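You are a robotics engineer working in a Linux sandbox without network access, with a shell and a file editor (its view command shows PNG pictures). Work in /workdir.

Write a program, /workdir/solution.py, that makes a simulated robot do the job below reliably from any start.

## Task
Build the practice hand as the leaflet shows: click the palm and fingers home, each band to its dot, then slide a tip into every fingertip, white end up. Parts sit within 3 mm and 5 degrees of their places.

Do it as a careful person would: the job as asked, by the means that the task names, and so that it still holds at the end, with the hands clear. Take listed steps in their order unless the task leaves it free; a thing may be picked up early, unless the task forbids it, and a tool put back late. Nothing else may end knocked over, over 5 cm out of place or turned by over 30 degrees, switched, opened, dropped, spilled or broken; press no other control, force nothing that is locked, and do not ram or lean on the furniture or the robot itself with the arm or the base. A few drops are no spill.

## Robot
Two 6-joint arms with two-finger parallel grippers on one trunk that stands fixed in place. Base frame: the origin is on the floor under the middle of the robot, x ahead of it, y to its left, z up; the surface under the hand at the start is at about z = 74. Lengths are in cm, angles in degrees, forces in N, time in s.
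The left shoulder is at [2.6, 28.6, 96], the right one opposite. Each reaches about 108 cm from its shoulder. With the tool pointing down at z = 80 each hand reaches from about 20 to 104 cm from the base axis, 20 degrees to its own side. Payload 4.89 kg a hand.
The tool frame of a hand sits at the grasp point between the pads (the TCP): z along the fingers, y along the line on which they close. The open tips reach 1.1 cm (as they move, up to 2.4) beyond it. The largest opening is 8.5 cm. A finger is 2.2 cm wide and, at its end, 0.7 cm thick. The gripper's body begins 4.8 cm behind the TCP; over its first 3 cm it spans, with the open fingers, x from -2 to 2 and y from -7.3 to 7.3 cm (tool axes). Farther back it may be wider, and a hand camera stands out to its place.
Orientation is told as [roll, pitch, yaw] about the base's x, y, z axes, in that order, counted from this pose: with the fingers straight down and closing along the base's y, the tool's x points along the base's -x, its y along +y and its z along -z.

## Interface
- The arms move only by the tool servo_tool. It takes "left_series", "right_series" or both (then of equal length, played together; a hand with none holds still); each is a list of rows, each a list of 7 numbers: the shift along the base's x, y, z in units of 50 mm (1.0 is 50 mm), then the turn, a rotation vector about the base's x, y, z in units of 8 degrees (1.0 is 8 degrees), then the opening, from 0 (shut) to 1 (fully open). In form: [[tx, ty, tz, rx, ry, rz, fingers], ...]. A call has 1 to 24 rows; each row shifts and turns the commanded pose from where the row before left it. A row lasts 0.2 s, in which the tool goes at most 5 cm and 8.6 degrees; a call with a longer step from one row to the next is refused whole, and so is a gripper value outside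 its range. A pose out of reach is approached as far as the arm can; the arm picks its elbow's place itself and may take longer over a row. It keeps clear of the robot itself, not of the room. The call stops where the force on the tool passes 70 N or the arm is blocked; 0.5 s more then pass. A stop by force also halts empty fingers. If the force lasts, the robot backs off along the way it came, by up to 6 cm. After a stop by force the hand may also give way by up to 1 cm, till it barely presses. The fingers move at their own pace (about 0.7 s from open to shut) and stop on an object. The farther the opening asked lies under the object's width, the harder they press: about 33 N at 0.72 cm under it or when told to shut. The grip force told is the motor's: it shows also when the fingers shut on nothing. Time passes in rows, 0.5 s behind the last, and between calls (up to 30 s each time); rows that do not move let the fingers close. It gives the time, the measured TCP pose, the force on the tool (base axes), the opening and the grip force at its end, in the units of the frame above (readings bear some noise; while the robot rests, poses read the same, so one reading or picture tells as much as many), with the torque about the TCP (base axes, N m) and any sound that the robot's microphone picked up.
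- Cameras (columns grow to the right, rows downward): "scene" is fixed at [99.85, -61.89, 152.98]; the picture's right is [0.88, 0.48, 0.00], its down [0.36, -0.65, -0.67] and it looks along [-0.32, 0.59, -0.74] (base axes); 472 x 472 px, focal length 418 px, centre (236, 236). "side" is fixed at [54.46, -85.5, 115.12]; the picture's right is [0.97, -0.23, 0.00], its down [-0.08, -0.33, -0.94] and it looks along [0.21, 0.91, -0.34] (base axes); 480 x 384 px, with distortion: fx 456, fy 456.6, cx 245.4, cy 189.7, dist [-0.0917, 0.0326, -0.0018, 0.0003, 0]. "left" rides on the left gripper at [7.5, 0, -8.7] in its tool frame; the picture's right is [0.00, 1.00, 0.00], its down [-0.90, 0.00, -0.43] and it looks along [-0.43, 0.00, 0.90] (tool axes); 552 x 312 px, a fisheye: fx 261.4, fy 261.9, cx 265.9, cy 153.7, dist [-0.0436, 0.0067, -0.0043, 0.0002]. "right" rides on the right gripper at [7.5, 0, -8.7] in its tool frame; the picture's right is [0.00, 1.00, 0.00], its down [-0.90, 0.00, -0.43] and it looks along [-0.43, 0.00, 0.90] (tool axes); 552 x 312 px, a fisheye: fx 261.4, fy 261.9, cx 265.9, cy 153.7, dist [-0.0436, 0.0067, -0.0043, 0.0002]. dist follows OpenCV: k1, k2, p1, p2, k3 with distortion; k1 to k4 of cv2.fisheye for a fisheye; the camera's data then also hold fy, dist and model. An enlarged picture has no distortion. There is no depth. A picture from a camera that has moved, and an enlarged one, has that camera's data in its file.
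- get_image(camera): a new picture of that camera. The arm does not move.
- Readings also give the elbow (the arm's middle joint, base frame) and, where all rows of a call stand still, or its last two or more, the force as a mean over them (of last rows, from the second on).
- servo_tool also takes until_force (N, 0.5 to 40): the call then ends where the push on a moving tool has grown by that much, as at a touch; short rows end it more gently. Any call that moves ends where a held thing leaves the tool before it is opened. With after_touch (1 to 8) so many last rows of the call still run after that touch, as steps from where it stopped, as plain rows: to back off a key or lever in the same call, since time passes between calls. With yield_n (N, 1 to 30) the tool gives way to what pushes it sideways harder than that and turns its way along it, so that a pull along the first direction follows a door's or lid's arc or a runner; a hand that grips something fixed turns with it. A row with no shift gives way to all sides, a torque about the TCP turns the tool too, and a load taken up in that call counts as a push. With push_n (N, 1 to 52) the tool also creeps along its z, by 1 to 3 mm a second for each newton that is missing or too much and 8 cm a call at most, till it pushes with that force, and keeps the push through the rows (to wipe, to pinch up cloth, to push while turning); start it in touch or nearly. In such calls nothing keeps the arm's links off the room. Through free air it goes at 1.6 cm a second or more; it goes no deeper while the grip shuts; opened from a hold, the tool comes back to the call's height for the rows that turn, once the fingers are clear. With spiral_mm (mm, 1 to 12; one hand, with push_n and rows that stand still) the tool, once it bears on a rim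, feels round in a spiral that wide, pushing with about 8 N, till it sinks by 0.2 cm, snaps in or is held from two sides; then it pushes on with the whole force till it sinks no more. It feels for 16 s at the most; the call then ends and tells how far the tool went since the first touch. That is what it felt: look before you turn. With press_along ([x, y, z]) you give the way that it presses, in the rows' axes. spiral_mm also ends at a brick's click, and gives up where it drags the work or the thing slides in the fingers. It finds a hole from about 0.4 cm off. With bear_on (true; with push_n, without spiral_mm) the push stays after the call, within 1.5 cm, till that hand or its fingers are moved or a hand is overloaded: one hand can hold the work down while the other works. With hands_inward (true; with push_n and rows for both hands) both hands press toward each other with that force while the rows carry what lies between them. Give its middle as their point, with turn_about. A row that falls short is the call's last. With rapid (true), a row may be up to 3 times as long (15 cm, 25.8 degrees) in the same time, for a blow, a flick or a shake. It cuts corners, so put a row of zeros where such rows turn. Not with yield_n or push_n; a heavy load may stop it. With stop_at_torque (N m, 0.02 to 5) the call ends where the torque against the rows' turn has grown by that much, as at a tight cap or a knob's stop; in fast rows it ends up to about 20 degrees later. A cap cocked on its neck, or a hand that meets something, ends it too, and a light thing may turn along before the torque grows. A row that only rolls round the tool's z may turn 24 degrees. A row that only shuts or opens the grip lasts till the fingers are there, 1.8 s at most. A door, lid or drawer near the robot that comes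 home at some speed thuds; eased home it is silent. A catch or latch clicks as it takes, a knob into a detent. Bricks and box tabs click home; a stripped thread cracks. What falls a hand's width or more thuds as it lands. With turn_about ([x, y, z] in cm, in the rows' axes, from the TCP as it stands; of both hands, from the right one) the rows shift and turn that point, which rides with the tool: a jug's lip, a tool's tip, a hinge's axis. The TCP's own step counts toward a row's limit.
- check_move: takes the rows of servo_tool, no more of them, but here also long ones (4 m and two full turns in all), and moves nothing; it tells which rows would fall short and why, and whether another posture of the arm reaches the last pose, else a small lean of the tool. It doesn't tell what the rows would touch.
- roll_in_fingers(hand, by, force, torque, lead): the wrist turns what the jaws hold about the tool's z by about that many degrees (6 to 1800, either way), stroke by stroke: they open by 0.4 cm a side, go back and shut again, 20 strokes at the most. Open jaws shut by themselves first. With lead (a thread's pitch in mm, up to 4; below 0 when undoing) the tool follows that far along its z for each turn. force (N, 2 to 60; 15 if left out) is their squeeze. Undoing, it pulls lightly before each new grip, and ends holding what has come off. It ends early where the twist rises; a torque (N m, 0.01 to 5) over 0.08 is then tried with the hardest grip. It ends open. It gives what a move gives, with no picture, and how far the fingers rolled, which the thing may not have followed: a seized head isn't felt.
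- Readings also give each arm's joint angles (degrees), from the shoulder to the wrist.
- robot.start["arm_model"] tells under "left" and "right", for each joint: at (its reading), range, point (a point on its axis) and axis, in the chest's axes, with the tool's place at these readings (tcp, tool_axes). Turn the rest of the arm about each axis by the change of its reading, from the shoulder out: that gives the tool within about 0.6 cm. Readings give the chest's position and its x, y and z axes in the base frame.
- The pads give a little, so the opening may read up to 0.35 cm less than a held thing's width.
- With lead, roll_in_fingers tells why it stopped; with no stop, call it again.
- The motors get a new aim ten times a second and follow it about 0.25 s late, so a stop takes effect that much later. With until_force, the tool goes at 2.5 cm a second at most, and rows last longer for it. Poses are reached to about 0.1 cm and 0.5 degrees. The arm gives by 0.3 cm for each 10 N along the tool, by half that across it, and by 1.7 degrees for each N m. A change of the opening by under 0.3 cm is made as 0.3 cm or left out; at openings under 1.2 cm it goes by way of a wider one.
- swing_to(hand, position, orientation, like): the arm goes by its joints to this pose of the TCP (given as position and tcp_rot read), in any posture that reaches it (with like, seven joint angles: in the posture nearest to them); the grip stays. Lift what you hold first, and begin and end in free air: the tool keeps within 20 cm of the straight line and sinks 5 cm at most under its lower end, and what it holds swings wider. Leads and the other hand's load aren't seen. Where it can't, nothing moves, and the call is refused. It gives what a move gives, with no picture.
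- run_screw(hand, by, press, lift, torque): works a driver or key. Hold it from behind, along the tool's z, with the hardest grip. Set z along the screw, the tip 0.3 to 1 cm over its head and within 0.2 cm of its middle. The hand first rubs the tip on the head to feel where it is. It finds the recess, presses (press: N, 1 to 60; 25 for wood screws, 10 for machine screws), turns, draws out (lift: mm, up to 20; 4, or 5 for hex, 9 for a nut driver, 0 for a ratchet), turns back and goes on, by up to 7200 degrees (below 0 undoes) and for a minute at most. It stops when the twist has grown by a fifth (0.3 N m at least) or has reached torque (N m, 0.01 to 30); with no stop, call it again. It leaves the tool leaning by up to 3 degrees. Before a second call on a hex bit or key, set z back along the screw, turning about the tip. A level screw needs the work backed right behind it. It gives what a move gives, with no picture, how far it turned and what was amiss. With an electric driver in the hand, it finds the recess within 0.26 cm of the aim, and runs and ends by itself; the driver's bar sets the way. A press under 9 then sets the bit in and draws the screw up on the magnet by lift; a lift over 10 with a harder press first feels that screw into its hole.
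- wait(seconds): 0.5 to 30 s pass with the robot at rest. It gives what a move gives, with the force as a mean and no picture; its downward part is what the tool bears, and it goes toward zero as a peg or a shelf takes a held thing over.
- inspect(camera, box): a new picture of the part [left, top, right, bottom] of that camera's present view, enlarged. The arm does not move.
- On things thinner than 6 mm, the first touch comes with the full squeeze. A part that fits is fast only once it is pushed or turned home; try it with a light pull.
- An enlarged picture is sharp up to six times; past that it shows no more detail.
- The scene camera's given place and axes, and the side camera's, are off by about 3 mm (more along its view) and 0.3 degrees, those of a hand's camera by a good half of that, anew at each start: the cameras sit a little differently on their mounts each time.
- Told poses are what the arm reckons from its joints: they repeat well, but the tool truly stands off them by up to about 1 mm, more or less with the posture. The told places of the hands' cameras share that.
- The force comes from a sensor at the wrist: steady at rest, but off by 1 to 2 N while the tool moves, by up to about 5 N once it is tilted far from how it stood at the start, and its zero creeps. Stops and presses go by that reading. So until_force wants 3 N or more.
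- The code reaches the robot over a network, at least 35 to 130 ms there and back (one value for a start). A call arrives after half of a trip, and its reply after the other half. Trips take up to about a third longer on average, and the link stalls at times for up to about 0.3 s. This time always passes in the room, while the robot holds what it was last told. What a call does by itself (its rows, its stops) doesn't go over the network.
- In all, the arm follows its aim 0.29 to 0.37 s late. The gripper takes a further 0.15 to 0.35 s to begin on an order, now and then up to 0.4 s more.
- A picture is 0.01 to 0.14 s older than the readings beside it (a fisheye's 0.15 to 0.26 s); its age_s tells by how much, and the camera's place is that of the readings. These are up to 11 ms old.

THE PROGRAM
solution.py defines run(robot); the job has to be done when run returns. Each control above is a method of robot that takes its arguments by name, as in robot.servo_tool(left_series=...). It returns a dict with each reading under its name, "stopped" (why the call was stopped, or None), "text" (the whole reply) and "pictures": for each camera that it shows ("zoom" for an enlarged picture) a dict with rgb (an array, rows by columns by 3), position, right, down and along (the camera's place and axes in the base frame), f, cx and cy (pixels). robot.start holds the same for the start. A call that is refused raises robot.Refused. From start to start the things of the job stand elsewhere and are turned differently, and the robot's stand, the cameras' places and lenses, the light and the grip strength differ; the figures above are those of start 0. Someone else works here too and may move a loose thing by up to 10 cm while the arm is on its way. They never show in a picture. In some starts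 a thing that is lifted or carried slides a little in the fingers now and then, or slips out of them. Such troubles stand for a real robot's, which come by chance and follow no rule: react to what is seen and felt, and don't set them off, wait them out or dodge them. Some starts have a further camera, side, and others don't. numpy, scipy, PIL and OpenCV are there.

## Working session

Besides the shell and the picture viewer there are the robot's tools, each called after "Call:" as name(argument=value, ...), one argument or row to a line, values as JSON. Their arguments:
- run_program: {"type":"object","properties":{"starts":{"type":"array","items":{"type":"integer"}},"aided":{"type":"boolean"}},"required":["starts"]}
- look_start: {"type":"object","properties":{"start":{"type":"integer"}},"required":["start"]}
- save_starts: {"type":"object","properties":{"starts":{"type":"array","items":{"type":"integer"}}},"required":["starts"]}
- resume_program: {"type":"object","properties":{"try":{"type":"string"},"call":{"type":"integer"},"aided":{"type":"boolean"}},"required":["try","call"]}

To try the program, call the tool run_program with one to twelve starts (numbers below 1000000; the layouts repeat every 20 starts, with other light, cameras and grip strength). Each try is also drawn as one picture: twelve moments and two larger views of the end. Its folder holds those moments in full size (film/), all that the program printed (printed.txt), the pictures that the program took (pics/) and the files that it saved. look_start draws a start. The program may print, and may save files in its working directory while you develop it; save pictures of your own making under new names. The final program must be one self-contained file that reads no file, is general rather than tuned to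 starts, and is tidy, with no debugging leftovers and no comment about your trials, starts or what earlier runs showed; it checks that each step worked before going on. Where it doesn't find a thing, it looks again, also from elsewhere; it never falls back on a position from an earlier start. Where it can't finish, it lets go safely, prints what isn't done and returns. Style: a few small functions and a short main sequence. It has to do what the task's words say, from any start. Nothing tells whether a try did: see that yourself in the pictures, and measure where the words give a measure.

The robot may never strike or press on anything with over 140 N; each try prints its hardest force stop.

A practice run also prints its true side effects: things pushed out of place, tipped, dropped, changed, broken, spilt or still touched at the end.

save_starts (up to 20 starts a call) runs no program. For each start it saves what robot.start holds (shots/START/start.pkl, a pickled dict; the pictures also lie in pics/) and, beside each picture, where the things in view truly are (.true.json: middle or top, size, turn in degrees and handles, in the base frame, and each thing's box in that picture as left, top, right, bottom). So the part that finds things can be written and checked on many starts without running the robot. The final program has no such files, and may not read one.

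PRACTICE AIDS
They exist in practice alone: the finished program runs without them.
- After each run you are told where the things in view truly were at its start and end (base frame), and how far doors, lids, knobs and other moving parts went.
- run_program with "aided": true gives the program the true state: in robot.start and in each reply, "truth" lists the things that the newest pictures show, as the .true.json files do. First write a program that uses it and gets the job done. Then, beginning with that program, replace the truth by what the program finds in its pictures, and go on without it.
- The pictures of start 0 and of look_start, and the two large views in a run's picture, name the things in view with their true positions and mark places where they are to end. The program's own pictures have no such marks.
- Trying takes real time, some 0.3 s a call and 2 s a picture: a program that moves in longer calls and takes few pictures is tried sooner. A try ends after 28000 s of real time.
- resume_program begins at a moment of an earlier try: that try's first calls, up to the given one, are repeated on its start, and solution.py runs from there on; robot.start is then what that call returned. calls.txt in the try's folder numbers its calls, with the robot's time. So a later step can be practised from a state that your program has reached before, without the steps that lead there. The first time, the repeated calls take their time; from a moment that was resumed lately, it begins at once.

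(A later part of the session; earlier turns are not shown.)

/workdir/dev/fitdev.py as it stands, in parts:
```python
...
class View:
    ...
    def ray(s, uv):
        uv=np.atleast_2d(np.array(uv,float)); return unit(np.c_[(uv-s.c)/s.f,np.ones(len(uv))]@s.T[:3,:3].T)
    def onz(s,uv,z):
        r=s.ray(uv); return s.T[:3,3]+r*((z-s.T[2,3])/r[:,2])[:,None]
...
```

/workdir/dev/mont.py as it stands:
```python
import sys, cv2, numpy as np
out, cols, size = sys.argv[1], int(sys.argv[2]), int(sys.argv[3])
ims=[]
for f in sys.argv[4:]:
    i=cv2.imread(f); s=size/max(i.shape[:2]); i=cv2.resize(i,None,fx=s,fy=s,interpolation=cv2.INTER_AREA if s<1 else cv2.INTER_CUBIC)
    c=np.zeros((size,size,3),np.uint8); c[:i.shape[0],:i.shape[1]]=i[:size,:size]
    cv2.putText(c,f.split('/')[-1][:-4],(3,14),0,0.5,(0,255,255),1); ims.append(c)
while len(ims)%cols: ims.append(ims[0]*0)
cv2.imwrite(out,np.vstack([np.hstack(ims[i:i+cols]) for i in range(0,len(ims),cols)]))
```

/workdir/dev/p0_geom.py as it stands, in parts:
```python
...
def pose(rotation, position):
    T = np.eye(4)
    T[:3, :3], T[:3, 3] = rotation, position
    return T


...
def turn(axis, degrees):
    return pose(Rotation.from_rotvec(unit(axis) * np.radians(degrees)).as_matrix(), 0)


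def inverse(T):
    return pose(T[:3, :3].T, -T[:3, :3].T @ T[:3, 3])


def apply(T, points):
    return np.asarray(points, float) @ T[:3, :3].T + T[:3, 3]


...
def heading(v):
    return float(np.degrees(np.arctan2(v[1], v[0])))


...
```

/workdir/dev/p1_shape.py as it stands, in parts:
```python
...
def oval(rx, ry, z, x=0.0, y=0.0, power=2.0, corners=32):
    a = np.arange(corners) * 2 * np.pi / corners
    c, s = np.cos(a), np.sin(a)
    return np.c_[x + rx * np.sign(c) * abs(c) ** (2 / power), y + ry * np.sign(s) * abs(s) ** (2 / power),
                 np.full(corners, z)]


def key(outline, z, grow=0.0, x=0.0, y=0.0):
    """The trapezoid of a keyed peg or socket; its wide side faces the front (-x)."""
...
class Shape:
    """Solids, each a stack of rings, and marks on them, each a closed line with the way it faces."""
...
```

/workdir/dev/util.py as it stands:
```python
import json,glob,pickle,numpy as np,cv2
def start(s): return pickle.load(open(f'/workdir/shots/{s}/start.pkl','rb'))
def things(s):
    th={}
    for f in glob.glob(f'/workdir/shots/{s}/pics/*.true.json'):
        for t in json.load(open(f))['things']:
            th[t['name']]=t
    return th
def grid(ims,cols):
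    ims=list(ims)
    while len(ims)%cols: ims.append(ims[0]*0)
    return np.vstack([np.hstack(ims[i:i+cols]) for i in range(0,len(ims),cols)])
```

Call:
run_program(
  starts=[0,1,2,3,5,6,7,8,9,10,11,12],
  aided=true,
)

```text
start 0: the program ran to its end; ended at 156 s after 108 calls; force stops 0; side effects: none; picture: runs/006_start0/film.png
truly, at the start (base frame, cm): hand stand middle [78.3, -1.0, 77.1], turned -90.0 degrees; gold wrist cuff middle [80.9, 37.3, 75.9], turned -129.0 degrees; long french tip middle [79.6, -19.1, 77.0], turned -90.0 degrees; long french tip middle [79.6, -24.1, 77.0], turned -90.0 degrees; long french tip middle [79.7, -29.1, 77.0], turned -90.0 degrees; long french tip middle [79.7, -34.1, 77.0], turned -90.0 degrees; long french tip middle [79.5, -39.1, 77.0], turned -90.0 degrees; practice palm middle [83.4, 23.4, 76.5], turned -31.0 degrees; practice thumb middle [57.2, 30.7, 75.0], turned 13.0 degrees; index finger middle [67.8, 17.7, 79.4], turned -89.0 degrees; middle finger middle [67.7, 22.7, 79.8], turned -89.0 degrees; ring finger middle [67.3, 37.7, 79.5], turned -89.0 degrees; little finger middle [67.6, 27.7, 78.7], turned -89.0 degrees; right practice hand parts board middle [79.6, -29.1, 75.1], turned -90.0 degrees; left practice hand parts board middle [73.1, 27.8, 75.3], turned -89.0 degrees
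truly, at the end (base frame, cm): hand stand middle [78.3, -1.0, 77.1], turned -90.0 degrees; gold wrist cuff middle [80.9, 37.3, 75.9], turned -129.0 degrees; long french tip middle [79.6, -19.1, 77.0], turned -90.0 degrees; long french tip middle [79.6, -24.1, 77.0], turned -90.0 degrees; long french tip middle [79.7, -29.1, 77.0], turned -90.0 degrees; long french tip middle [79.7, -34.1, 77.0], turned -90.0 degrees; long french tip middle [79.5, -39.1, 77.0], turned -90.0 degrees; practice palm middle [83.4, 23.4, 76.5], turned -31.0 degrees; practice thumb middle [57.2, 30.7, 75.0], turned 13.0 degrees; index finger middle [67.8, 17.7, 79.4], turned -89.0 degrees; middle finger middle [67.7, 22.7, 79.8], turned -89.0 degrees; ring finger middle [67.3, 37.7, 79.5], turned -89.0 degrees; little finger middle [67.6, 27.7, 78.7], turned -89.0 degrees; right practice hand parts board middle [79.6, -29.1, 75.1], turned -90.0 degrees; left practice hand parts board middle [73.1, 27.8, 75.3], turned -89.0 degrees; practice hand leaflet middle [112.7, 4.6, 87.3], turned -86.0 degrees

start 1: the program ran to its end; ended at 153 s after 107 calls; force stops 0; side effects: none; picture: runs/006_start1/film.png
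truly, at the start (base frame, cm): hand stand middle [73.3, 9.0, 77.1], turned -90.0 degrees; gold wrist cuff middle [81.3, 33.6, 75.5], turned -116.0 degrees; long french tip middle [72.4, -10.8, 77.0], turned -86.0 degrees; long french tip middle [72.7, -15.8, 77.0], turned -86.0 degrees; long french tip middle [73.2, -20.8, 77.0], turned -86.0 degrees; long french tip middle [73.5, -25.8, 77.0], turned -86.0 degrees; long french tip middle [73.7, -30.8, 77.0], turned -86.0 degrees; practice palm middle [79.9, 48.1, 76.3], turned 44.0 degrees; practice thumb middle [61.3, 54.3, 75.0], turned 157.0 degrees; index finger middle [63.8, 28.2, 79.4], turned -90.0 degrees; middle finger middle [63.8, 33.2, 79.8], turned -90.0 degrees; ring finger middle [63.8, 48.2, 79.5], turned -90.0 degrees; little finger middle [63.8, 38.2, 78.7], turned -90.0 degrees; right practice hand parts board middle [73.1, -20.8, 75.1], turned -86.0 degrees; left practice hand parts board middle [69.3, 38.2, 75.3], turned -90.0 degrees
truly, at the end (base frame, cm): hand stand middle [73.3, 9.0, 77.1], turned -90.0 degrees; gold wrist cuff middle [81.3, 33.6, 75.5], turned -116.0 degrees; long french tip middle [72.4, -10.8, 77.0], turned -86.0 degrees; long french tip middle [72.7, -15.8, 77.0], turned -86.0 degrees; long french tip middle [73.2, -20.8, 77.0], turned -86.0 degrees; long french tip middle [73.5, -25.8, 77.0], turned -86.0 degrees; long french tip middle [73.7, -30.8, 77.0], turned -86.0 degrees; practice palm middle [79.9, 48.1, 76.3], turned 44.0 degrees; practice thumb middle [61.3, 54.3, 75.0], turned 157.0 degrees; index finger middle [63.8, 28.2, 79.4], turned -90.0 degrees; middle finger middle [63.8, 33.2, 79.8], turned -90.0 degrees; ring finger middle [63.8, 48.2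, 79.5], turned -90.0 degrees; little finger middle [63.8, 38.2, 78.7], turned -90.0 degrees; right practice hand parts board middle [73.1, -20.8, 75.1], turned -86.0 degrees; left practice hand parts board middle [69.3, 38.2, 75.3], turned -90.0 degrees; practice hand leaflet middle [109.9, 4.5, 87.3], turned -75.0 degrees

start 2: the program ran to its end; ended at 160 s after 109 calls; force stops 0; side effects: none; picture: runs/006_start2/film.png
truly, at the start (base frame, cm): hand stand middle [58.3, 9.0, 77.1], turned -90.0 degrees; gold wrist cuff middle [56.6, 46.7, 75.9], turned -61.0 degrees; long french tip middle [53.1, -9.5, 77.0], turned -111.0 degrees; long french tip middle [51.3, -14.2, 77.0], turned -111.0 degrees; long french tip middle [49.7, -18.9, 77.0], turned -111.0 degrees; long french tip middle [47.9, -23.6, 77.0], turned -111.0 degrees; long french tip middle [46.0, -28.2, 77.0], turned -111.0 degrees; practice palm middle [64.6, 31.8, 76.5], turned 7.0 degrees; practice thumb middle [47.0, 39.2, 75.8], turned 92.0 degrees; index finger middle [50.7, 28.8, 79.4], turned -88.0 degrees; middle finger middle [50.5, 33.8, 79.8], turned -88.0 degrees; ring finger middle [50.0, 48.8, 79.5], turned -88.0 degrees; little finger middle [50.3, 38.8, 78.7], turned -88.0 degrees; right practice hand parts board middle [49.6, -18.9, 75.1], turned -111.0 degrees; left practice hand parts board middle [55.8, 39.0, 75.3], turned -88.0 degrees; practice hand leaflet middle [93.6, 19.7, 87.3], turned -101.0 degrees
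truly, at the end (base frame, cm): hand stand middle [58.3, 9.0, 77.1], turned -90.0 degrees; gold wrist cuff middle [56.6, 46.7, 75.9], turned -61.0 degrees; long french tip middle [53.1, -9.5, 77.0], turned -111.0 degrees; long french tip middle [51.3, -14.2, 77.0], turned -111.0 degrees; long french tip middle [49.7, -18.9, 77.0], turned -111.0 degrees; long french tip middle [47.9, -23.6, 77.0], turned -111.0 degrees; long french tip middle [46.0, -28.2, 77.0], turned -111.0 degrees; practice palm middle [64.6, 31.8, 76.5], turned 7.0 degrees; practice thumb middle [47.0, 39.2, 75.8], turned 92.0 degrees; index finger middle [50.7, 28.8, 79.4], turned -88.0 degrees; middle finger middle [50.5, 33.8, 79.8], turned -88.0 degrees; ring finger middle [50.0, 48.8, 79.5], turned -88.0 degrees; little finger middle [50.3, 38.8, 78.7], turned -88.0 degrees; right practice hand parts board middle [49.6, -18.9, 75.1], turned -111.0 degrees; left practice hand parts board middle [55.8, 39.0, 75.3], turned -88.0 degrees

start 3: the program ran to its end; ended at 165 s after 108 calls; force stops 0; side effects: none; picture: runs/006_start3/film.png
truly, at the start (base frame, cm): hand stand middle [73.3, 14.0, 77.1], turned -90.0 degrees; gold wrist cuff middle [89.8, 59.6, 75.1], turned -89.0 degrees; long french tip middle [66.3, -4.4, 77.0], turned -111.0 degrees; long french tip middle [64.6, -9.1, 77.0], turned -111.0 degrees; long french tip middle [62.9, -13.8, 77.0], turned -111.0 degrees; long french tip middle [61.1, -18.5, 77.0], turned -111.0 degrees; long french tip middle [59.2, -23.1, 77.0], turned -111.0 degrees; practice palm middle [72.2, 36.2, 79.7], turned -40.0 degrees; practice thumb middle [59.5, 55.7, 75.8], turned 66.0 degrees; index finger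 middle [63.8, 33.2, 79.4], turned -90.0 degrees; middle finger middle [63.8, 38.2, 79.8], turned -90.0 degrees; ring finger middle [63.8, 53.2, 79.5], turned -90.0 degrees; little finger middle [63.8, 43.2, 78.7], turned -90.0 degrees; right practice hand parts board middle [62.8, -13.8, 75.1], turned -111.0 degrees; left practice hand parts board middle [69.3, 43.2, 75.3], turned -90.0 degrees
truly, at the end (base frame, cm): hand stand middle [73.3, 14.0, 77.1], turned -90.0 degrees; gold wrist cuff middle [89.8, 59.6, 75.1], turned -89.0 degrees; long french tip middle [66.3, -4.4, 77.0], turned -111.0 degrees; long french tip middle [64.6, -9.1, 77.0], turned -111.0 degrees; long french tip middle [62.9, -13.8, 77.0], turned -111.0 degrees; long french tip middle [61.1, -18.5, 77.0], turned -111.0 degrees; long french tip middle [59.2, -23.1, 77.0], turned -111.0 degrees; practice palm middle [72.2, 36.2, 79.7], turned -40.0 degrees; practice thumb middle [59.5, 55.7, 75.8], turned 66.0 degrees; index finger middle [63.8, 33.2, 79.4], turned -90.0 degrees; middle finger middle [63.8, 38.2, 79.8], turned -90.0 degrees; ring finger middle [63.8, 53.2, 79.5], turned -90.0 degrees; little finger middle [63.8, 43.2, 78.7], turned -90.0 degrees; right practice hand parts board middle [62.8, -13.8, 75.1], turned -111.0 degrees; left practice hand parts board middle [69.3, 43.2, 75.3], turned -90.0 degrees; practice hand leaflet middle [109.3, 6.3, 87.3], turned -108.0 degrees

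start 5: the program ran to its end; ended at 147 s after 99 calls; force stops 0; side effects: none; picture: runs/006_start5/film.png
truly, at the start (base frame, cm): hand stand middle [78.3, 9.0, 77.1], turned -90.0 degrees; gold wrist cuff middle [81.9, 50.9, 75.9], turned -26.0 degrees; long french tip middle [72.0, -9.8, 77.0], turned -70.0 degrees; long french tip middle [73.7, -14.5, 77.0], turned -70.0 degrees; long french tip middle [75.6, -19.1, 77.0], turned -70.0 degrees; long french tip middle [77.3, -23.8, 77.0], turned -70.0 degrees; long french tip middle [78.9, -28.5, 77.0], turned -70.0 degrees; practice palm middle [75.8, 28.9, 76.5], turned -91.0 degrees; practice thumb middle [58.2, 32.8, 75.0], turned 28.0 degrees; index finger middle [68.8, 28.2, 79.4], turned -90.0 degrees; middle finger middle [68.8, 33.2, 79.8], turned -90.0 degrees; ring finger middle [68.8, 48.2, 79.5], turned -90.0 degrees; little finger middle [68.8, 38.2, 78.7], turned -90.0 degrees; right practice hand parts board middle [75.5, -19.2, 75.1], turned -70.0 degrees; left practice hand parts board middle [74.3, 38.2, 75.3], turned -90.0 degrees
truly, at the end (base frame, cm): hand stand middle [78.3, 9.0, 77.1], turned -90.0 degrees; gold wrist cuff middle [81.9, 50.9, 75.9], turned -26.0 degrees; long french tip middle [72.0, -9.8, 77.0], turned -70.0 degrees; long french tip middle [73.7, -14.5, 77.0], turned -70.0 degrees; long french tip middle [75.6, -19.1, 77.0], turned -70.0 degrees; long french tip middle [77.3, -23.8, 77.0], turned -70.0 degrees; long french tip middle [78.9, -28.5, 77.0], turned -70.0 degrees; practice palm middle [75.8, 28.9, 76.5], turned -91.0 degrees; practice thumb middle [58.2, 32.8, 75.0], turned 28.0 degrees; index finger middle [68.8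, 28.2, 79.4], turned -90.0 degrees; middle finger middle [68.8, 33.2, 79.8], turned -90.0 degrees; ring finger middle [68.8, 48.2, 79.5], turned -90.0 degrees; little finger middle [68.8, 38.2, 78.7], turned -90.0 degrees; right practice hand parts board middle [75.5, -19.2, 75.1], turned -70.0 degrees; left practice hand parts board middle [74.3, 38.2, 75.3], turned -90.0 degrees; practice hand leaflet middle [113.2, 4.2, 87.3], turned -104.0 degrees
no view Rstand0
no view Rstand2

start 6: the program ran to its end; ended at 158 s after 108 calls; force stops 0; side effects: none; picture: runs/006_start6/film.png
truly, at the start (base frame, cm): hand stand middle [68.3, -1.0, 77.1], turned -90.0 degrees; gold wrist cuff middle [69.6, 40.3, 75.9], turned 39.0 degrees; long french tip middle [56.5, -18.3, 77.0], turned -81.0 degrees; long french tip middle [57.3, -23.3, 77.0], turned -81.0 degrees; long french tip middle [58.2, -28.2, 77.0], turned -81.0 degrees; long french tip middle [58.9, -33.1, 77.0], turned -81.0 degrees; long french tip middle [59.6, -38.1, 77.0], turned -81.0 degrees; practice palm middle [74.1, 23.1, 76.5], turned 39.0 degrees; practice thumb middle [52.6, 36.2, 75.0], turned -122.0 degrees; index finger middle [58.7, 18.8, 79.4], turned -92.0 degrees; middle finger middle [58.9, 23.8, 79.8], turned -92.0 degrees; ring finger middle [59.4, 38.8, 79.5], turned -92.0 degrees; little finger middle [59.1, 28.8, 78.7], turned -92.0 degrees; left practice hand parts board middle [64.6, 28.6, 75.3], turned -92.0 degrees; right practice hand parts board middle [58.1, -28.2, 75.1], turned -81.0 degrees
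truly, at the end (base frame, cm): hand stand middle [68.3, -1.0, 77.1], turned -90.0 degrees; gold wrist cuff middle [69.6, 40.3, 75.9], turned 39.0 degrees; long french tip middle [56.5, -18.3, 77.0], turned -81.0 degrees; long french tip middle [57.3, -23.3, 77.0], turned -81.0 degrees; long french tip middle [58.2, -28.2, 77.0], turned -81.0 degrees; long french tip middle [58.9, -33.1, 77.0], turned -81.0 degrees; long french tip middle [59.6, -38.1, 77.0], turned -81.0 degrees; practice palm middle [74.1, 23.1, 76.5], turned 39.0 degrees; practice thumb middle [52.6, 36.2, 75.0], turned -122.0 degrees; index finger middle [58.7, 18.8, 79.4], turned -92.0 degrees; middle finger middle [58.9, 23.8, 79.8], turned -92.0 degrees; ring finger middle [59.4, 38.8, 79.5], turned -92.0 degrees; little finger middle [59.1, 28.8, 78.7], turned -92.0 degrees; right practice hand parts board middle [58.1, -28.2, 75.1], turned -81.0 degrees; left practice hand parts board middle [64.6, 28.6, 75.3], turned -92.0 degrees

start 7: the program ran to its end; ended at 164 s after 108 calls; force stops 0; side effects: none; picture: runs/006_start7/film.png
truly, at the start (base frame, cm): hand stand middle [73.3, 9.0, 77.1], turned -90.0 degrees; gold wrist cuff middle [77.7, 43.9, 75.9], turned 99.0 degrees; long french tip middle [64.1, -8.8, 77.0], turned -91.0 degrees; long french tip middle [64.0, -13.8, 77.0], turned -91.0 degrees; long french tip middle [64.1, -18.8, 77.0], turned -91.0 degrees; long french tip middle [64.0, -23.8, 77.0], turned -91.0 degrees; long french tip middle [63.8, -28.8, 77.0], turned -91.0 degrees; practice palm middle [79.6, 28.9, 76.4], turned -20.0 degrees; practice thumb middle [65.2, 54.6, 75.0], turned -38.0 degrees; index finger middle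 [63.7, 28.8, 79.4], turned -91.0 degrees; middle finger middle [63.9, 33.8, 79.8], turned -91.0 degrees; ring finger middle [64.2, 48.8, 79.5], turned -91.0 degrees; little finger middle [64.0, 38.8, 78.7], turned -91.0 degrees; right practice hand parts board middle [64.0, -18.8, 75.1], turned -91.0 degrees; left practice hand parts board middle [69.5, 38.7, 75.3], turned -91.0 degrees
truly, at the end (base frame, cm): hand stand middle [73.3, 9.0, 77.1], turned -90.0 degrees; gold wrist cuff middle [77.7, 43.9, 75.9], turned 99.0 degrees; long french tip middle [64.1, -8.8, 77.0], turned -91.0 degrees; long french tip middle [64.0, -13.8, 77.0], turned -91.0 degrees; long french tip middle [64.1, -18.8, 77.0], turned -91.0 degrees; long french tip middle [64.0, -23.8, 77.0], turned -91.0 degrees; long french tip middle [63.8, -28.8, 77.0], turned -91.0 degrees; practice palm middle [79.6, 28.9, 76.4], turned -20.0 degrees; practice thumb middle [65.2, 54.6, 75.0], turned -38.0 degrees; index finger middle [63.7, 28.8, 79.4], turned -91.0 degrees; middle finger middle [63.9, 33.8, 79.8], turned -91.0 degrees; ring finger middle [64.2, 48.8, 79.5], turned -91.0 degrees; little finger middle [64.0, 38.8, 78.7], turned -91.0 degrees; right practice hand parts board middle [64.0, -18.8, 75.1], turned -91.0 degrees; left practice hand parts board middle [69.5, 38.7, 75.3], turned -91.0 degrees; practice hand leaflet middle [107.4, -3.6, 87.3], turned -71.0 degrees

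start 8: the program ran to its end; ended at 155 s after 108 calls; force stops 0; side effects: none; picture: runs/006_start8/film.png
truly, at the start (base frame, cm): hand stand middle [73.3, -1.0, 77.1], turned -90.0 degrees; gold wrist cuff middle [80.0, 43.6, 75.1], turned 171.0 degrees; long french tip middle [73.8, -20.6, 77.0], turned -111.0 degrees; long french tip middle [72.0, -25.3, 77.0], turned -111.0 degrees; long french tip middle [70.4, -30.0, 77.0], turned -111.0 degrees; long french tip middle [68.6, -34.7, 77.0], turned -111.0 degrees; long french tip middle [66.7, -39.3, 77.0], turned -111.0 degrees; practice palm middle [80.0, 21.2, 76.4], turned 122.0 degrees; practice thumb middle [57.1, 14.7, 75.0], turned 58.0 degrees; index finger middle [63.8, 18.2, 79.4], turned -90.0 degrees; middle finger middle [63.8, 23.2, 79.8], turned -90.0 degrees; ring finger middle [63.8, 38.2, 79.5], turned -90.0 degrees; little finger middle [63.8, 28.2, 78.7], turned -90.0 degrees; right practice hand parts board middle [70.3, -30.0, 75.1], turned -111.0 degrees; left practice hand parts board middle [69.3, 28.2, 75.3], turned -90.0 degrees
truly, at the end (base frame, cm): hand stand middle [73.3, -1.0, 77.1], turned -90.0 degrees; gold wrist cuff middle [80.0, 43.6, 75.1], turned 171.0 degrees; long french tip middle [73.8, -20.6, 77.0], turned -111.0 degrees; long french tip middle [72.0, -25.3, 77.0], turned -111.0 degrees; long french tip middle [70.4, -30.0, 77.0], turned -111.0 degrees; long french tip middle [68.6, -34.7, 77.0], turned -111.0 degrees; long french tip middle [66.7, -39.3, 77.0], turned -111.0 degrees; practice palm middle [80.0, 21.2, 76.4], turned 122.0 degrees; practice thumb middle [57.1, 14.7, 75.0], turned 58.0 degrees; index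 finger middle [63.8, 18.2, 79.4], turned -90.0 degrees; middle finger middle [63.8, 23.2, 79.8], turned -90.0 degrees; ring finger middle [63.8, 38.2, 79.5], turned -90.0 degrees; little finger middle [63.8, 28.2, 78.7], turned -90.0 degrees; right practice hand parts board middle [70.3, -30.0, 75.1], turned -111.0 degrees; left practice hand parts board middle [69.3, 28.2, 75.3], turned -90.0 degrees; practice hand leaflet middle [107.6, -10.6, 87.3], turned -92.0 degrees

start 9: the program ran to its end; ended at 166 s after 109 calls; force stops 0; side effects: none; picture: runs/006_start9/film.png
truly, at the start (base frame, cm): hand stand middle [73.3, 4.0, 77.1], turned -90.0 degrees; gold wrist cuff middle [77.9, 33.9, 75.9], turned 36.0 degrees; long french tip middle [68.5, -16.2, 77.0], turned -91.0 degrees; long french tip middle [68.4, -21.2, 77.0], turned -91.0 degrees; long french tip middle [68.5, -26.2, 77.0], turned -91.0 degrees; long french tip middle [68.4, -31.2, 77.0], turned -91.0 degrees; long french tip middle [68.2, -36.2, 77.0], turned -91.0 degrees; practice palm middle [75.4, 23.7, 76.5], turned 16.0 degrees; practice thumb middle [59.8, 37.4, 75.8], turned 97.0 degrees; index finger middle [63.5, 23.2, 79.4], turned -87.0 degrees; middle finger middle [63.3, 28.2, 79.8], turned -87.0 degrees; ring finger middle [62.7, 43.2, 79.5], turned -87.0 degrees; little finger middle [63.1, 33.2, 78.7], turned -87.0 degrees; left practice hand parts board middle [68.6, 33.4, 75.3], turned -87.0 degrees; right practice hand parts board middle [68.4, -26.2, 75.1], turned -91.0 degrees
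truly, at the end (base frame, cm): hand stand middle [73.3, 4.0, 77.1], turned -90.0 degrees; gold wrist cuff middle [77.9, 33.9, 75.9], turned 36.0 degrees; long french tip middle [68.5, -16.2, 77.0], turned -91.0 degrees; long french tip middle [68.4, -21.2, 77.0], turned -91.0 degrees; long french tip middle [68.5, -26.2, 77.0], turned -91.0 degrees; long french tip middle [68.4, -31.2, 77.0], turned -91.0 degrees; long french tip middle [68.2, -36.2, 77.0], turned -91.0 degrees; practice palm middle [75.4, 23.7, 76.5], turned 16.0 degrees; practice thumb middle [59.8, 37.4, 75.8], turned 97.0 degrees; index finger middle [63.5, 23.2, 79.4], turned -87.0 degrees; middle finger middle [63.3, 28.2, 79.8], turned -87.0 degrees; ring finger middle [62.7, 43.2, 79.5], turned -87.0 degrees; little finger middle [63.1, 33.2, 78.7], turned -87.0 degrees; right practice hand parts board middle [68.4, -26.2, 75.1], turned -91.0 degrees; left practice hand parts board middle [68.6, 33.4, 75.3], turned -87.0 degrees

start 10: the program ran to its end; ended at 156 s after 108 calls; force stops 0; side effects: none; picture: runs/006_start10/film.png
truly, at the start (base frame, cm): hand stand middle [73.3, -1.0, 77.1], turned -90.0 degrees; gold wrist cuff middle [77.8, 44.7, 75.1], turned 158.0 degrees; long french tip middle [72.1, -20.7, 77.0], turned -95.0 degrees; long french tip middle [71.6, -25.7, 77.0], turned -95.0 degrees; long french tip middle [71.3, -30.7, 77.0], turned -95.0 degrees; long french tip middle [70.9, -35.7, 77.0], turned -95.0 degrees; long french tip middle [70.3, -40.7, 77.0], turned -95.0 degrees; practice palm middle [80.0, 27.7, 76.5], turned -158.0 degrees; practice thumb middle [59.9, 18.6, 75.8], turned -169.0 degrees; index finger middle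 [63.8, 18.2, 79.4], turned -90.0 degrees; middle finger middle [63.8, 23.2, 79.8], turned -90.0 degrees; ring finger middle [63.8, 38.2, 79.5], turned -90.0 degrees; little finger middle [63.8, 28.2, 78.7], turned -90.0 degrees; right practice hand parts board middle [71.3, -30.7, 75.1], turned -95.0 degrees; left practice hand parts board middle [69.3, 28.2, 75.3], turned -90.0 degrees
truly, at the end (base frame, cm): hand stand middle [73.3, -1.0, 77.1], turned -90.0 degrees; gold wrist cuff middle [77.8, 44.7, 75.1], turned 158.0 degrees; long french tip middle [72.1, -20.7, 77.0], turned -95.0 degrees; long french tip middle [71.6, -25.7, 77.0], turned -95.0 degrees; long french tip middle [71.3, -30.7, 77.0], turned -95.0 degrees; long french tip middle [70.9, -35.7, 77.0], turned -95.0 degrees; long french tip middle [70.3, -40.7, 77.0], turned -95.0 degrees; practice palm middle [80.0, 27.7, 76.5], turned -158.0 degrees; practice thumb middle [59.9, 18.6, 75.8], turned -169.0 degrees; index finger middle [63.8, 18.2, 79.4], turned -90.0 degrees; middle finger middle [63.8, 23.2, 79.8], turned -90.0 degrees; ring finger middle [63.8, 38.2, 79.5], turned -90.0 degrees; little finger middle [63.8, 28.2, 78.7], turned -90.0 degrees; right practice hand parts board middle [71.3, -30.7, 75.1], turned -95.0 degrees; left practice hand parts board middle [69.3, 28.2, 75.3], turned -90.0 degrees; practice hand leaflet middle [105.4, 3.4, 87.3], turned -85.0 degrees

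start 11: the program ran to its end; ended at 165 s after 109 calls; force stops 0; side effects: none; picture: runs/006_start11/film.png
truly, at the start (base frame, cm): hand stand middle [58.3, -1.0, 77.1], turned -90.0 degrees; gold wrist cuff middle [61.5, 41.0, 75.9], turned 17.0 degrees; long french tip middle [58.5, -21.0, 77.0], turned -86.0 degrees; long french tip middle [58.8, -26.0, 77.0], turned -86.0 degrees; long french tip middle [59.3, -30.9, 77.0], turned -86.0 degrees; long french tip middle [59.6, -35.9, 77.0], turned -86.0 degrees; long french tip middle [59.8, -40.9, 77.0], turned -86.0 degrees; practice palm middle [61.9, 20.6, 76.5], turned -74.0 degrees; practice thumb middle [44.3, 40.0, 75.8], turned 75.0 degrees; index finger middle [48.8, 18.2, 79.4], turned -90.0 degrees; middle finger middle [48.8, 23.2, 79.8], turned -90.0 degrees; ring finger middle [48.8, 38.2, 79.5], turned -90.0 degrees; little finger middle [48.8, 28.2, 78.7], turned -90.0 degrees; left practice hand parts board middle [54.3, 28.2, 75.3], turned -90.0 degrees; right practice hand parts board middle [59.2, -30.9, 75.1], turned -86.0 degrees; practice hand leaflet middle [95.2, 1.7, 87.3], turned -73.0 degrees
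truly, at the end (base frame, cm): hand stand middle [58.3, -1.0, 77.1], turned -90.0 degrees; gold wrist cuff middle [61.5, 41.0, 75.9], turned 17.0 degrees; long french tip middle [58.5, -21.0, 77.0], turned -86.0 degrees; long french tip middle [58.8, -26.0, 77.0], turned -86.0 degrees; long french tip middle [59.3, -30.9, 77.0], turned -86.0 degrees; long french tip middle [59.6, -35.9, 77.0], turned -86.0 degrees; long french tip middle [59.8, -40.9, 77.0], turned -86.0 degrees; practice palm middle [61.9, 20.6, 76.5], turned -74.0 degrees; practice thumb middle [44.3, 40.0, 75.8], turned 75.0 degrees; index finger middle [48.8, 18.2, 79.4], turned -90.0 degrees; middle finger middle [48.8, 23.2, 79.8], turned -90.0 degrees; ring finger middle [48.8, 38.2, 79.5], turned -90.0 degrees; little finger middle [48.8, 28.2, 78.7], turned -90.0 degrees; right practice hand parts board middle [59.2, -30.9, 75.1], turned -86.0 degrees; left practice hand parts board middle [54.3, 28.2, 75.3], turned -90.0 degrees; practice hand leaflet middle [95.2, 1.7, 87.3], turned -73.0 degrees

start 12: the program ran to its end; ended at 166 s after 109 calls; force stops 0; side effects: none; picture: runs/006_start12/film.png
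truly, at the start (base frame, cm): hand stand middle [63.3, 14.0, 77.1], turned -90.0 degrees; gold wrist cuff middle [68.4, 52.3, 75.9], turned 83.0 degrees; long french tip middle [50.8, -3.6, 77.0], turned -75.0 degrees; long french tip middle [52.1, -8.4, 77.0], turned -75.0 degrees; long french tip middle [53.5, -13.2, 77.0], turned -75.0 degrees; long french tip middle [54.8, -18.1, 77.0], turned -75.0 degrees; long french tip middle [55.9, -23.0, 77.0], turned -75.0 degrees; practice palm middle [69.9, 44.4, 76.3], turned 19.0 degrees; practice thumb middle [45.8, 43.8, 75.0], turned 154.0 degrees; index finger middle [54.7, 33.6, 79.4], turned -84.0 degrees; middle finger middle [54.2, 38.6, 79.8], turned -84.0 degrees; ring finger middle [52.7, 53.5, 79.5], turned -84.0 degrees; little finger middle [53.7, 43.5, 78.7], turned -84.0 degrees; left practice hand parts board middle [59.2, 44.1, 75.3], turned -84.0 degrees; right practice hand parts board middle [53.4, -13.3, 75.1], turned -75.0 degrees; practice hand leaflet middle [97.9, 25.3, 87.3], turned -78.0 degrees
truly, at the end (base frame, cm): hand stand middle [63.3, 14.0, 77.1], turned -90.0 degrees; gold wrist cuff middle [68.4, 52.3, 75.9], turned 83.0 degrees; long french tip middle [50.8, -3.6, 77.0], turned -75.0 degrees; long french tip middle [52.1, -8.4, 77.0], turned -75.0 degrees; long french tip middle [53.5, -13.2, 77.0], turned -75.0 degrees; long french tip middle [54.8, -18.1, 77.0], turned -75.0 degrees; long french tip middle [55.9, -23.0, 77.0], turned -75.0 degrees; practice palm middle [69.9, 44.4, 76.3], turned 19.0 degrees; practice thumb middle [45.8, 43.8, 75.0], turned 154.0 degrees; index finger middle [54.7, 33.6, 79.4], turned -84.0 degrees; middle finger middle [54.2,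 38.6, 79.8], turned -84.0 degrees; ring finger middle [52.7, 53.5, 79.5], turned -84.0 degrees; little finger middle [53.7, 43.5, 78.7], turned -84.0 degrees; right practice hand parts board middle [53.4, -13.3, 75.1], turned -75.0 degrees; left practice hand parts board middle [59.2, 44.1, 75.3], turned -84.0 degrees
```

```bash
cd /workdir/dev
python3 - <<'EOF'
import pickle,cv2
from util import grid
ims=[]
for s in (0,1,2,3,5,6,7,8,9,10,11,12):
    d,_=pickle.load(open(f'../runs/006_start{s}/data.pkl','rb'))
    im=d['survey']['rgb'][...,::-1].copy(); im=cv2.resize(im,(470,470),interpolation=cv2.INTER_AREA); cv2.putText(im,str(s),(3,20),0,.7,(0,0,255),2); ims.append(im)
cv2.imwrite('../v/m.png',grid(ims,4))
EOF
```

```text
(no output)
```

View /workdir/v/m.png

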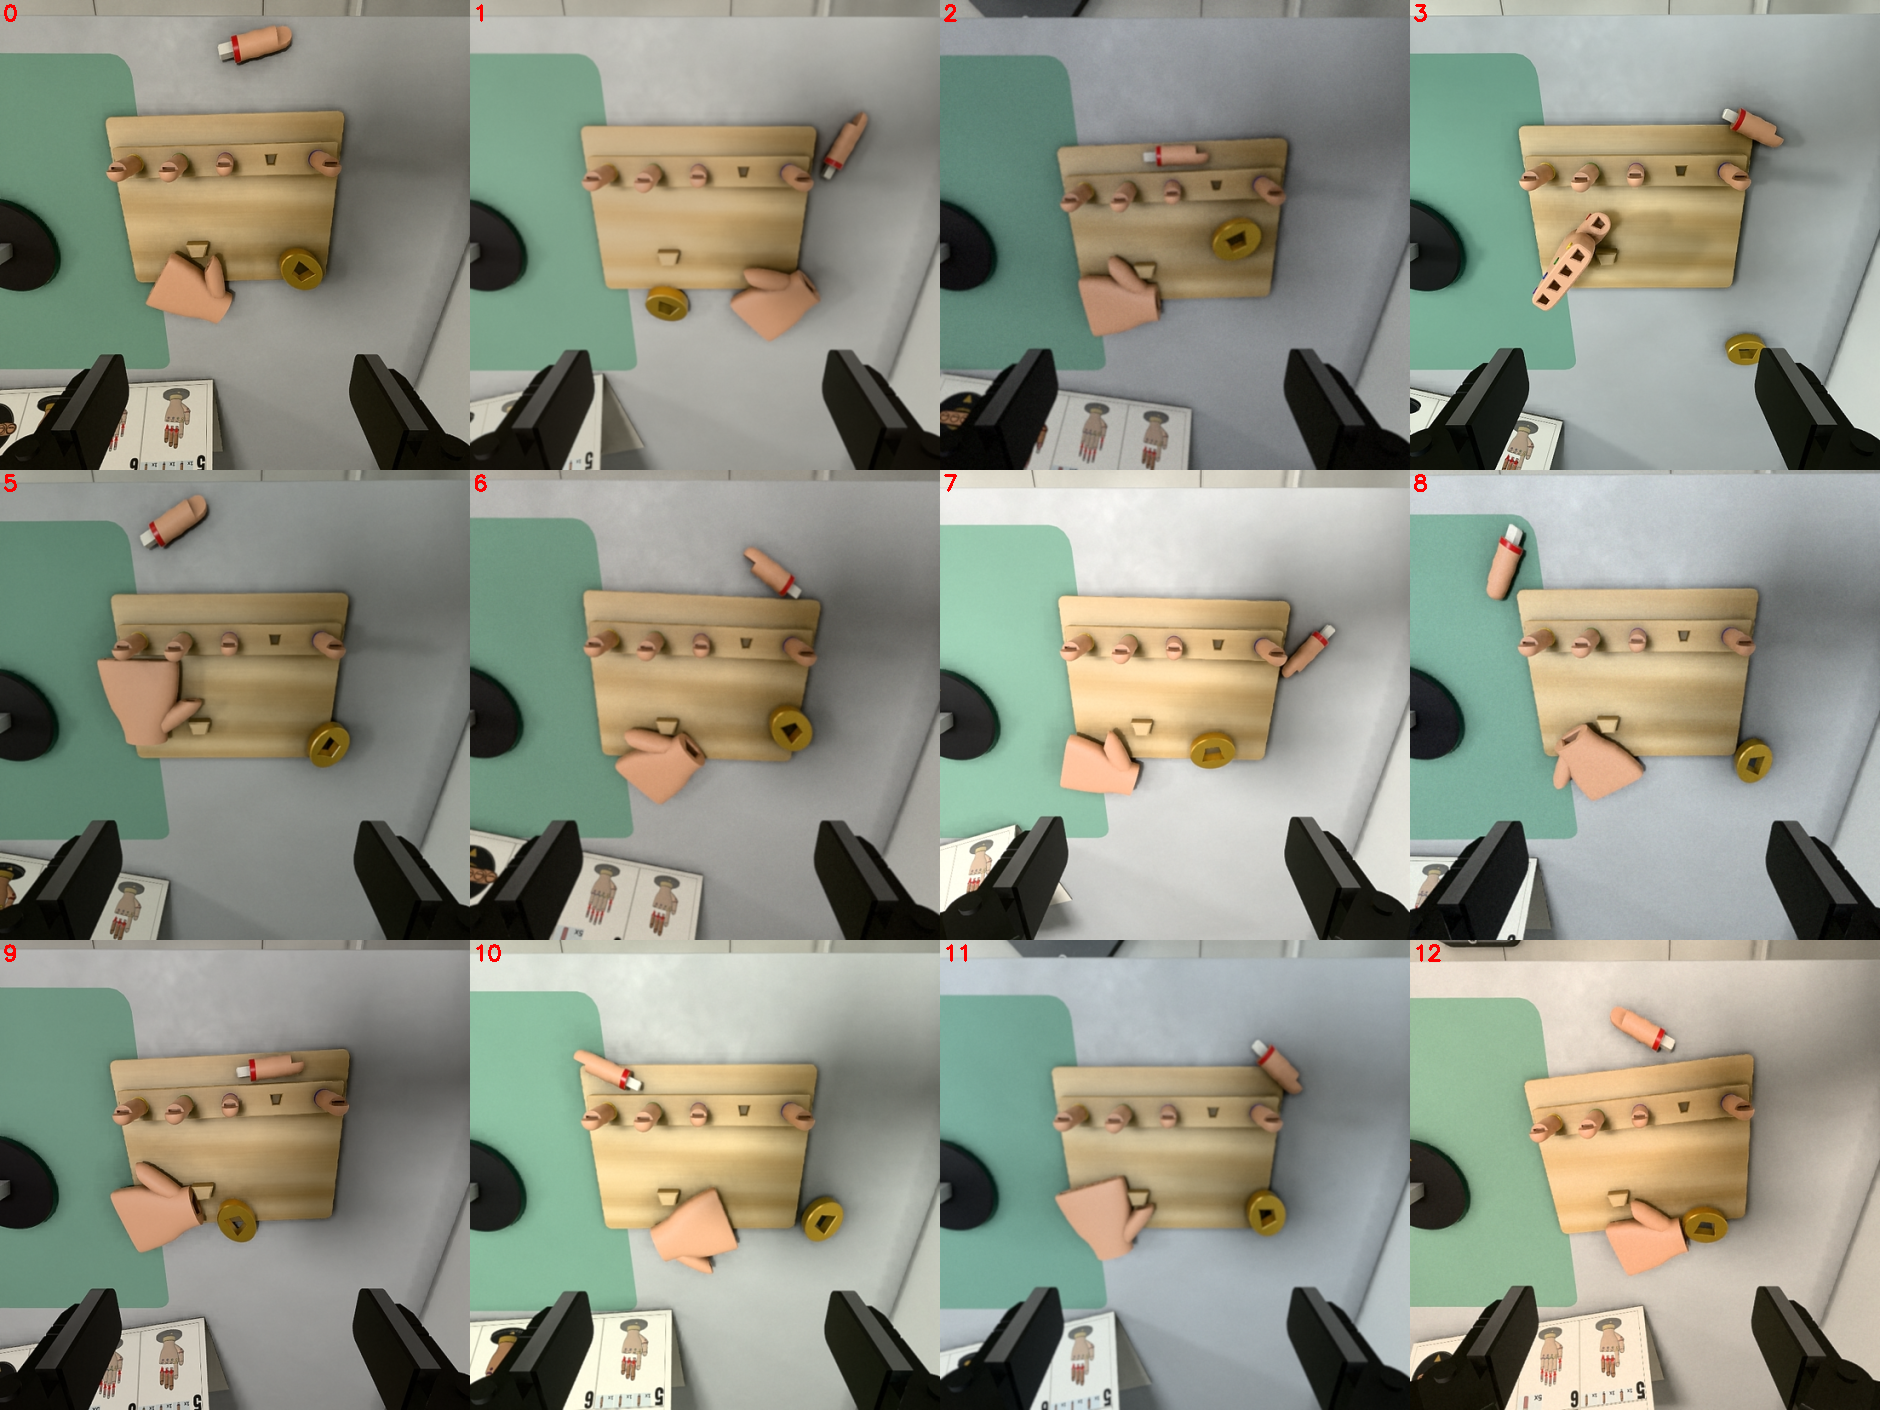

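```bash
cd /workdir/dev; cat > m_palm.py <<'EOF'
from fitdev import *
NB=8;NL=5
def build(p):
    body=[oval(p[f'a{i}'],p[f'b{i}'],p[f'z{i}'],p[f'x{i}'],p[f'y{i}'],p[f'p{i}']) for i in range(NB)]
    lobe=[oval(p[f'la{i}'],p[f'lb{i}'],p[f'lz{i}'],p[f'lx{i}'],p[f'ly{i}'],corners=24) for i in range(NL)]
    K=(p['kf'],p['kb'],p['kd']); H=p[f'z{NB-1}']; marks=[]
    for x,y,z in [(p['sx'],p['sy']+k*p['sp'],H) for k in (1.5,.5,-.5,-1.5)]+[(p[f'lx{NL-1}']+p['tx'],p[f'ly{NL-1}']+p['ty'],p[f'lz{NL-1}'])]:
        marks+=[(key(K,z,0,x,y),Z),(key(K,z-p['g'],-p['g'],x,y),Z)]
    W=(p['wf'],p['wb'],p['wd']); marks+=[(key(W,0),-Z),(key(W,p['wg'],-p['wg']),-Z)]
    a=np.arange(16)*np.pi/8
    for k in range(5):
        c=np.array([p[f'dx{k}'],p[f'dy{k}'],p[f'dz{k}']]); marks.append((c+p['dr']*np.c_[0*a,np.cos(a),np.sin(a)],-X))
    return Shape([body,lobe],marks)
def tri(obs):
    A=0;b=0
    for v,uv in obs:
        r=v.ray(uv)[0]; M=np.eye(3)-np.outer(r,r); A=A+M; b=b+M@v.T[:3,3]
    return np.linalg.solve(A,b)
EOF
python3 - <<'EOF'
from m_palm import *
np.set_printoptions(precision=2,suppress=True,linewidth=160)
eye=pickle.load(open('eye4L.pkl','rb'))
V={k:View(f'../runs/004_start4/palm{k}.pkl') for k in (0,5,6,7)}
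for v in V.values(): v.T=v.told@eye
k=552/400
S=V[7].onz(np.array([[133,297],[211,297],[289,297],[366,297]])*k,84.55)
T=pose(turn(Z,heading(S[0]-S[3])-90)[:3,:3],np.r_[S.mean(0)[:2],74.75]); I=inverse(T); print(T[:3,3],heading(S[0]-S[3])-90, apply(I,S))
print('thumb',apply(I,tri([(V[0],np.array([272,287])*k),(V[5],np.array([90,156])*k),(V[7],np.array([65,220])*k)])))
print('top',apply(I,V[7].onz(np.array([[95,290],[240,266],[240,331],[103,328],[100,270]])*k,84.55)))
print('rim',apply(I,V[7].onz(np.array([[113,279],[153,279],[160,316],[106,316]])*k,84.55)))
def onx(v,uv,x):
    o=apply(I,v.T[:3,3]); r=v.ray(uv)@I[:3,:3].T; return o+r*((x-o[0])/r[:,0])[:,None]
print('dots',onx(V[0],np.array([[141,129],[165,182],[186,232],[204,281]])*k,-1.3))
d,th=pickle.load(open('../runs/006_start5/data.pkl','rb'))
cv2.imwrite('../v/a.png',d['palm0']['rgb'][...,::-1]);cv2.imwrite('../v/b.png',d['palm1']['rgb'][...,::-1])
d,th=pickle.load(open('../runs/006_start8/data.pkl','rb'));cv2.imwrite('../v/c.png',d['palm1']['rgb'][...,::-1])
EOF
python3 mont.py ../v/m.png 3 552 ../v/a.png ../v/b.png ../v/c.png
```

```text
[70.31 30.46 74.75] 76.31403741253351 [[ 0.    3.24  9.8 ]
 [ 0.    1.08  9.8 ]
 [ 0.   -1.09  9.8 ]
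 [ 0.   -3.23  9.8 ]]
thumb [-0.1   5.82  5.14]
top [[ 0.23  4.28  9.8 ]
 [ 1.    0.29  9.8 ]
 [-1.16  0.24  9.8 ]
 [-1.06  4.15  9.8 ]
 [ 0.88  4.1   9.8 ]]
rim [[ 0.59  3.76  9.8 ]
 [ 0.59  2.67  9.8 ]
 [-0.64  2.51  9.8 ]
 [-0.64  4.04  9.8 ]]
dots [[-1.3  -3.29  8.99]
 [-1.3  -1.06  8.92]
 [-1.3   1.14  8.9 ]
 [-1.3   3.36  8.98]]
```

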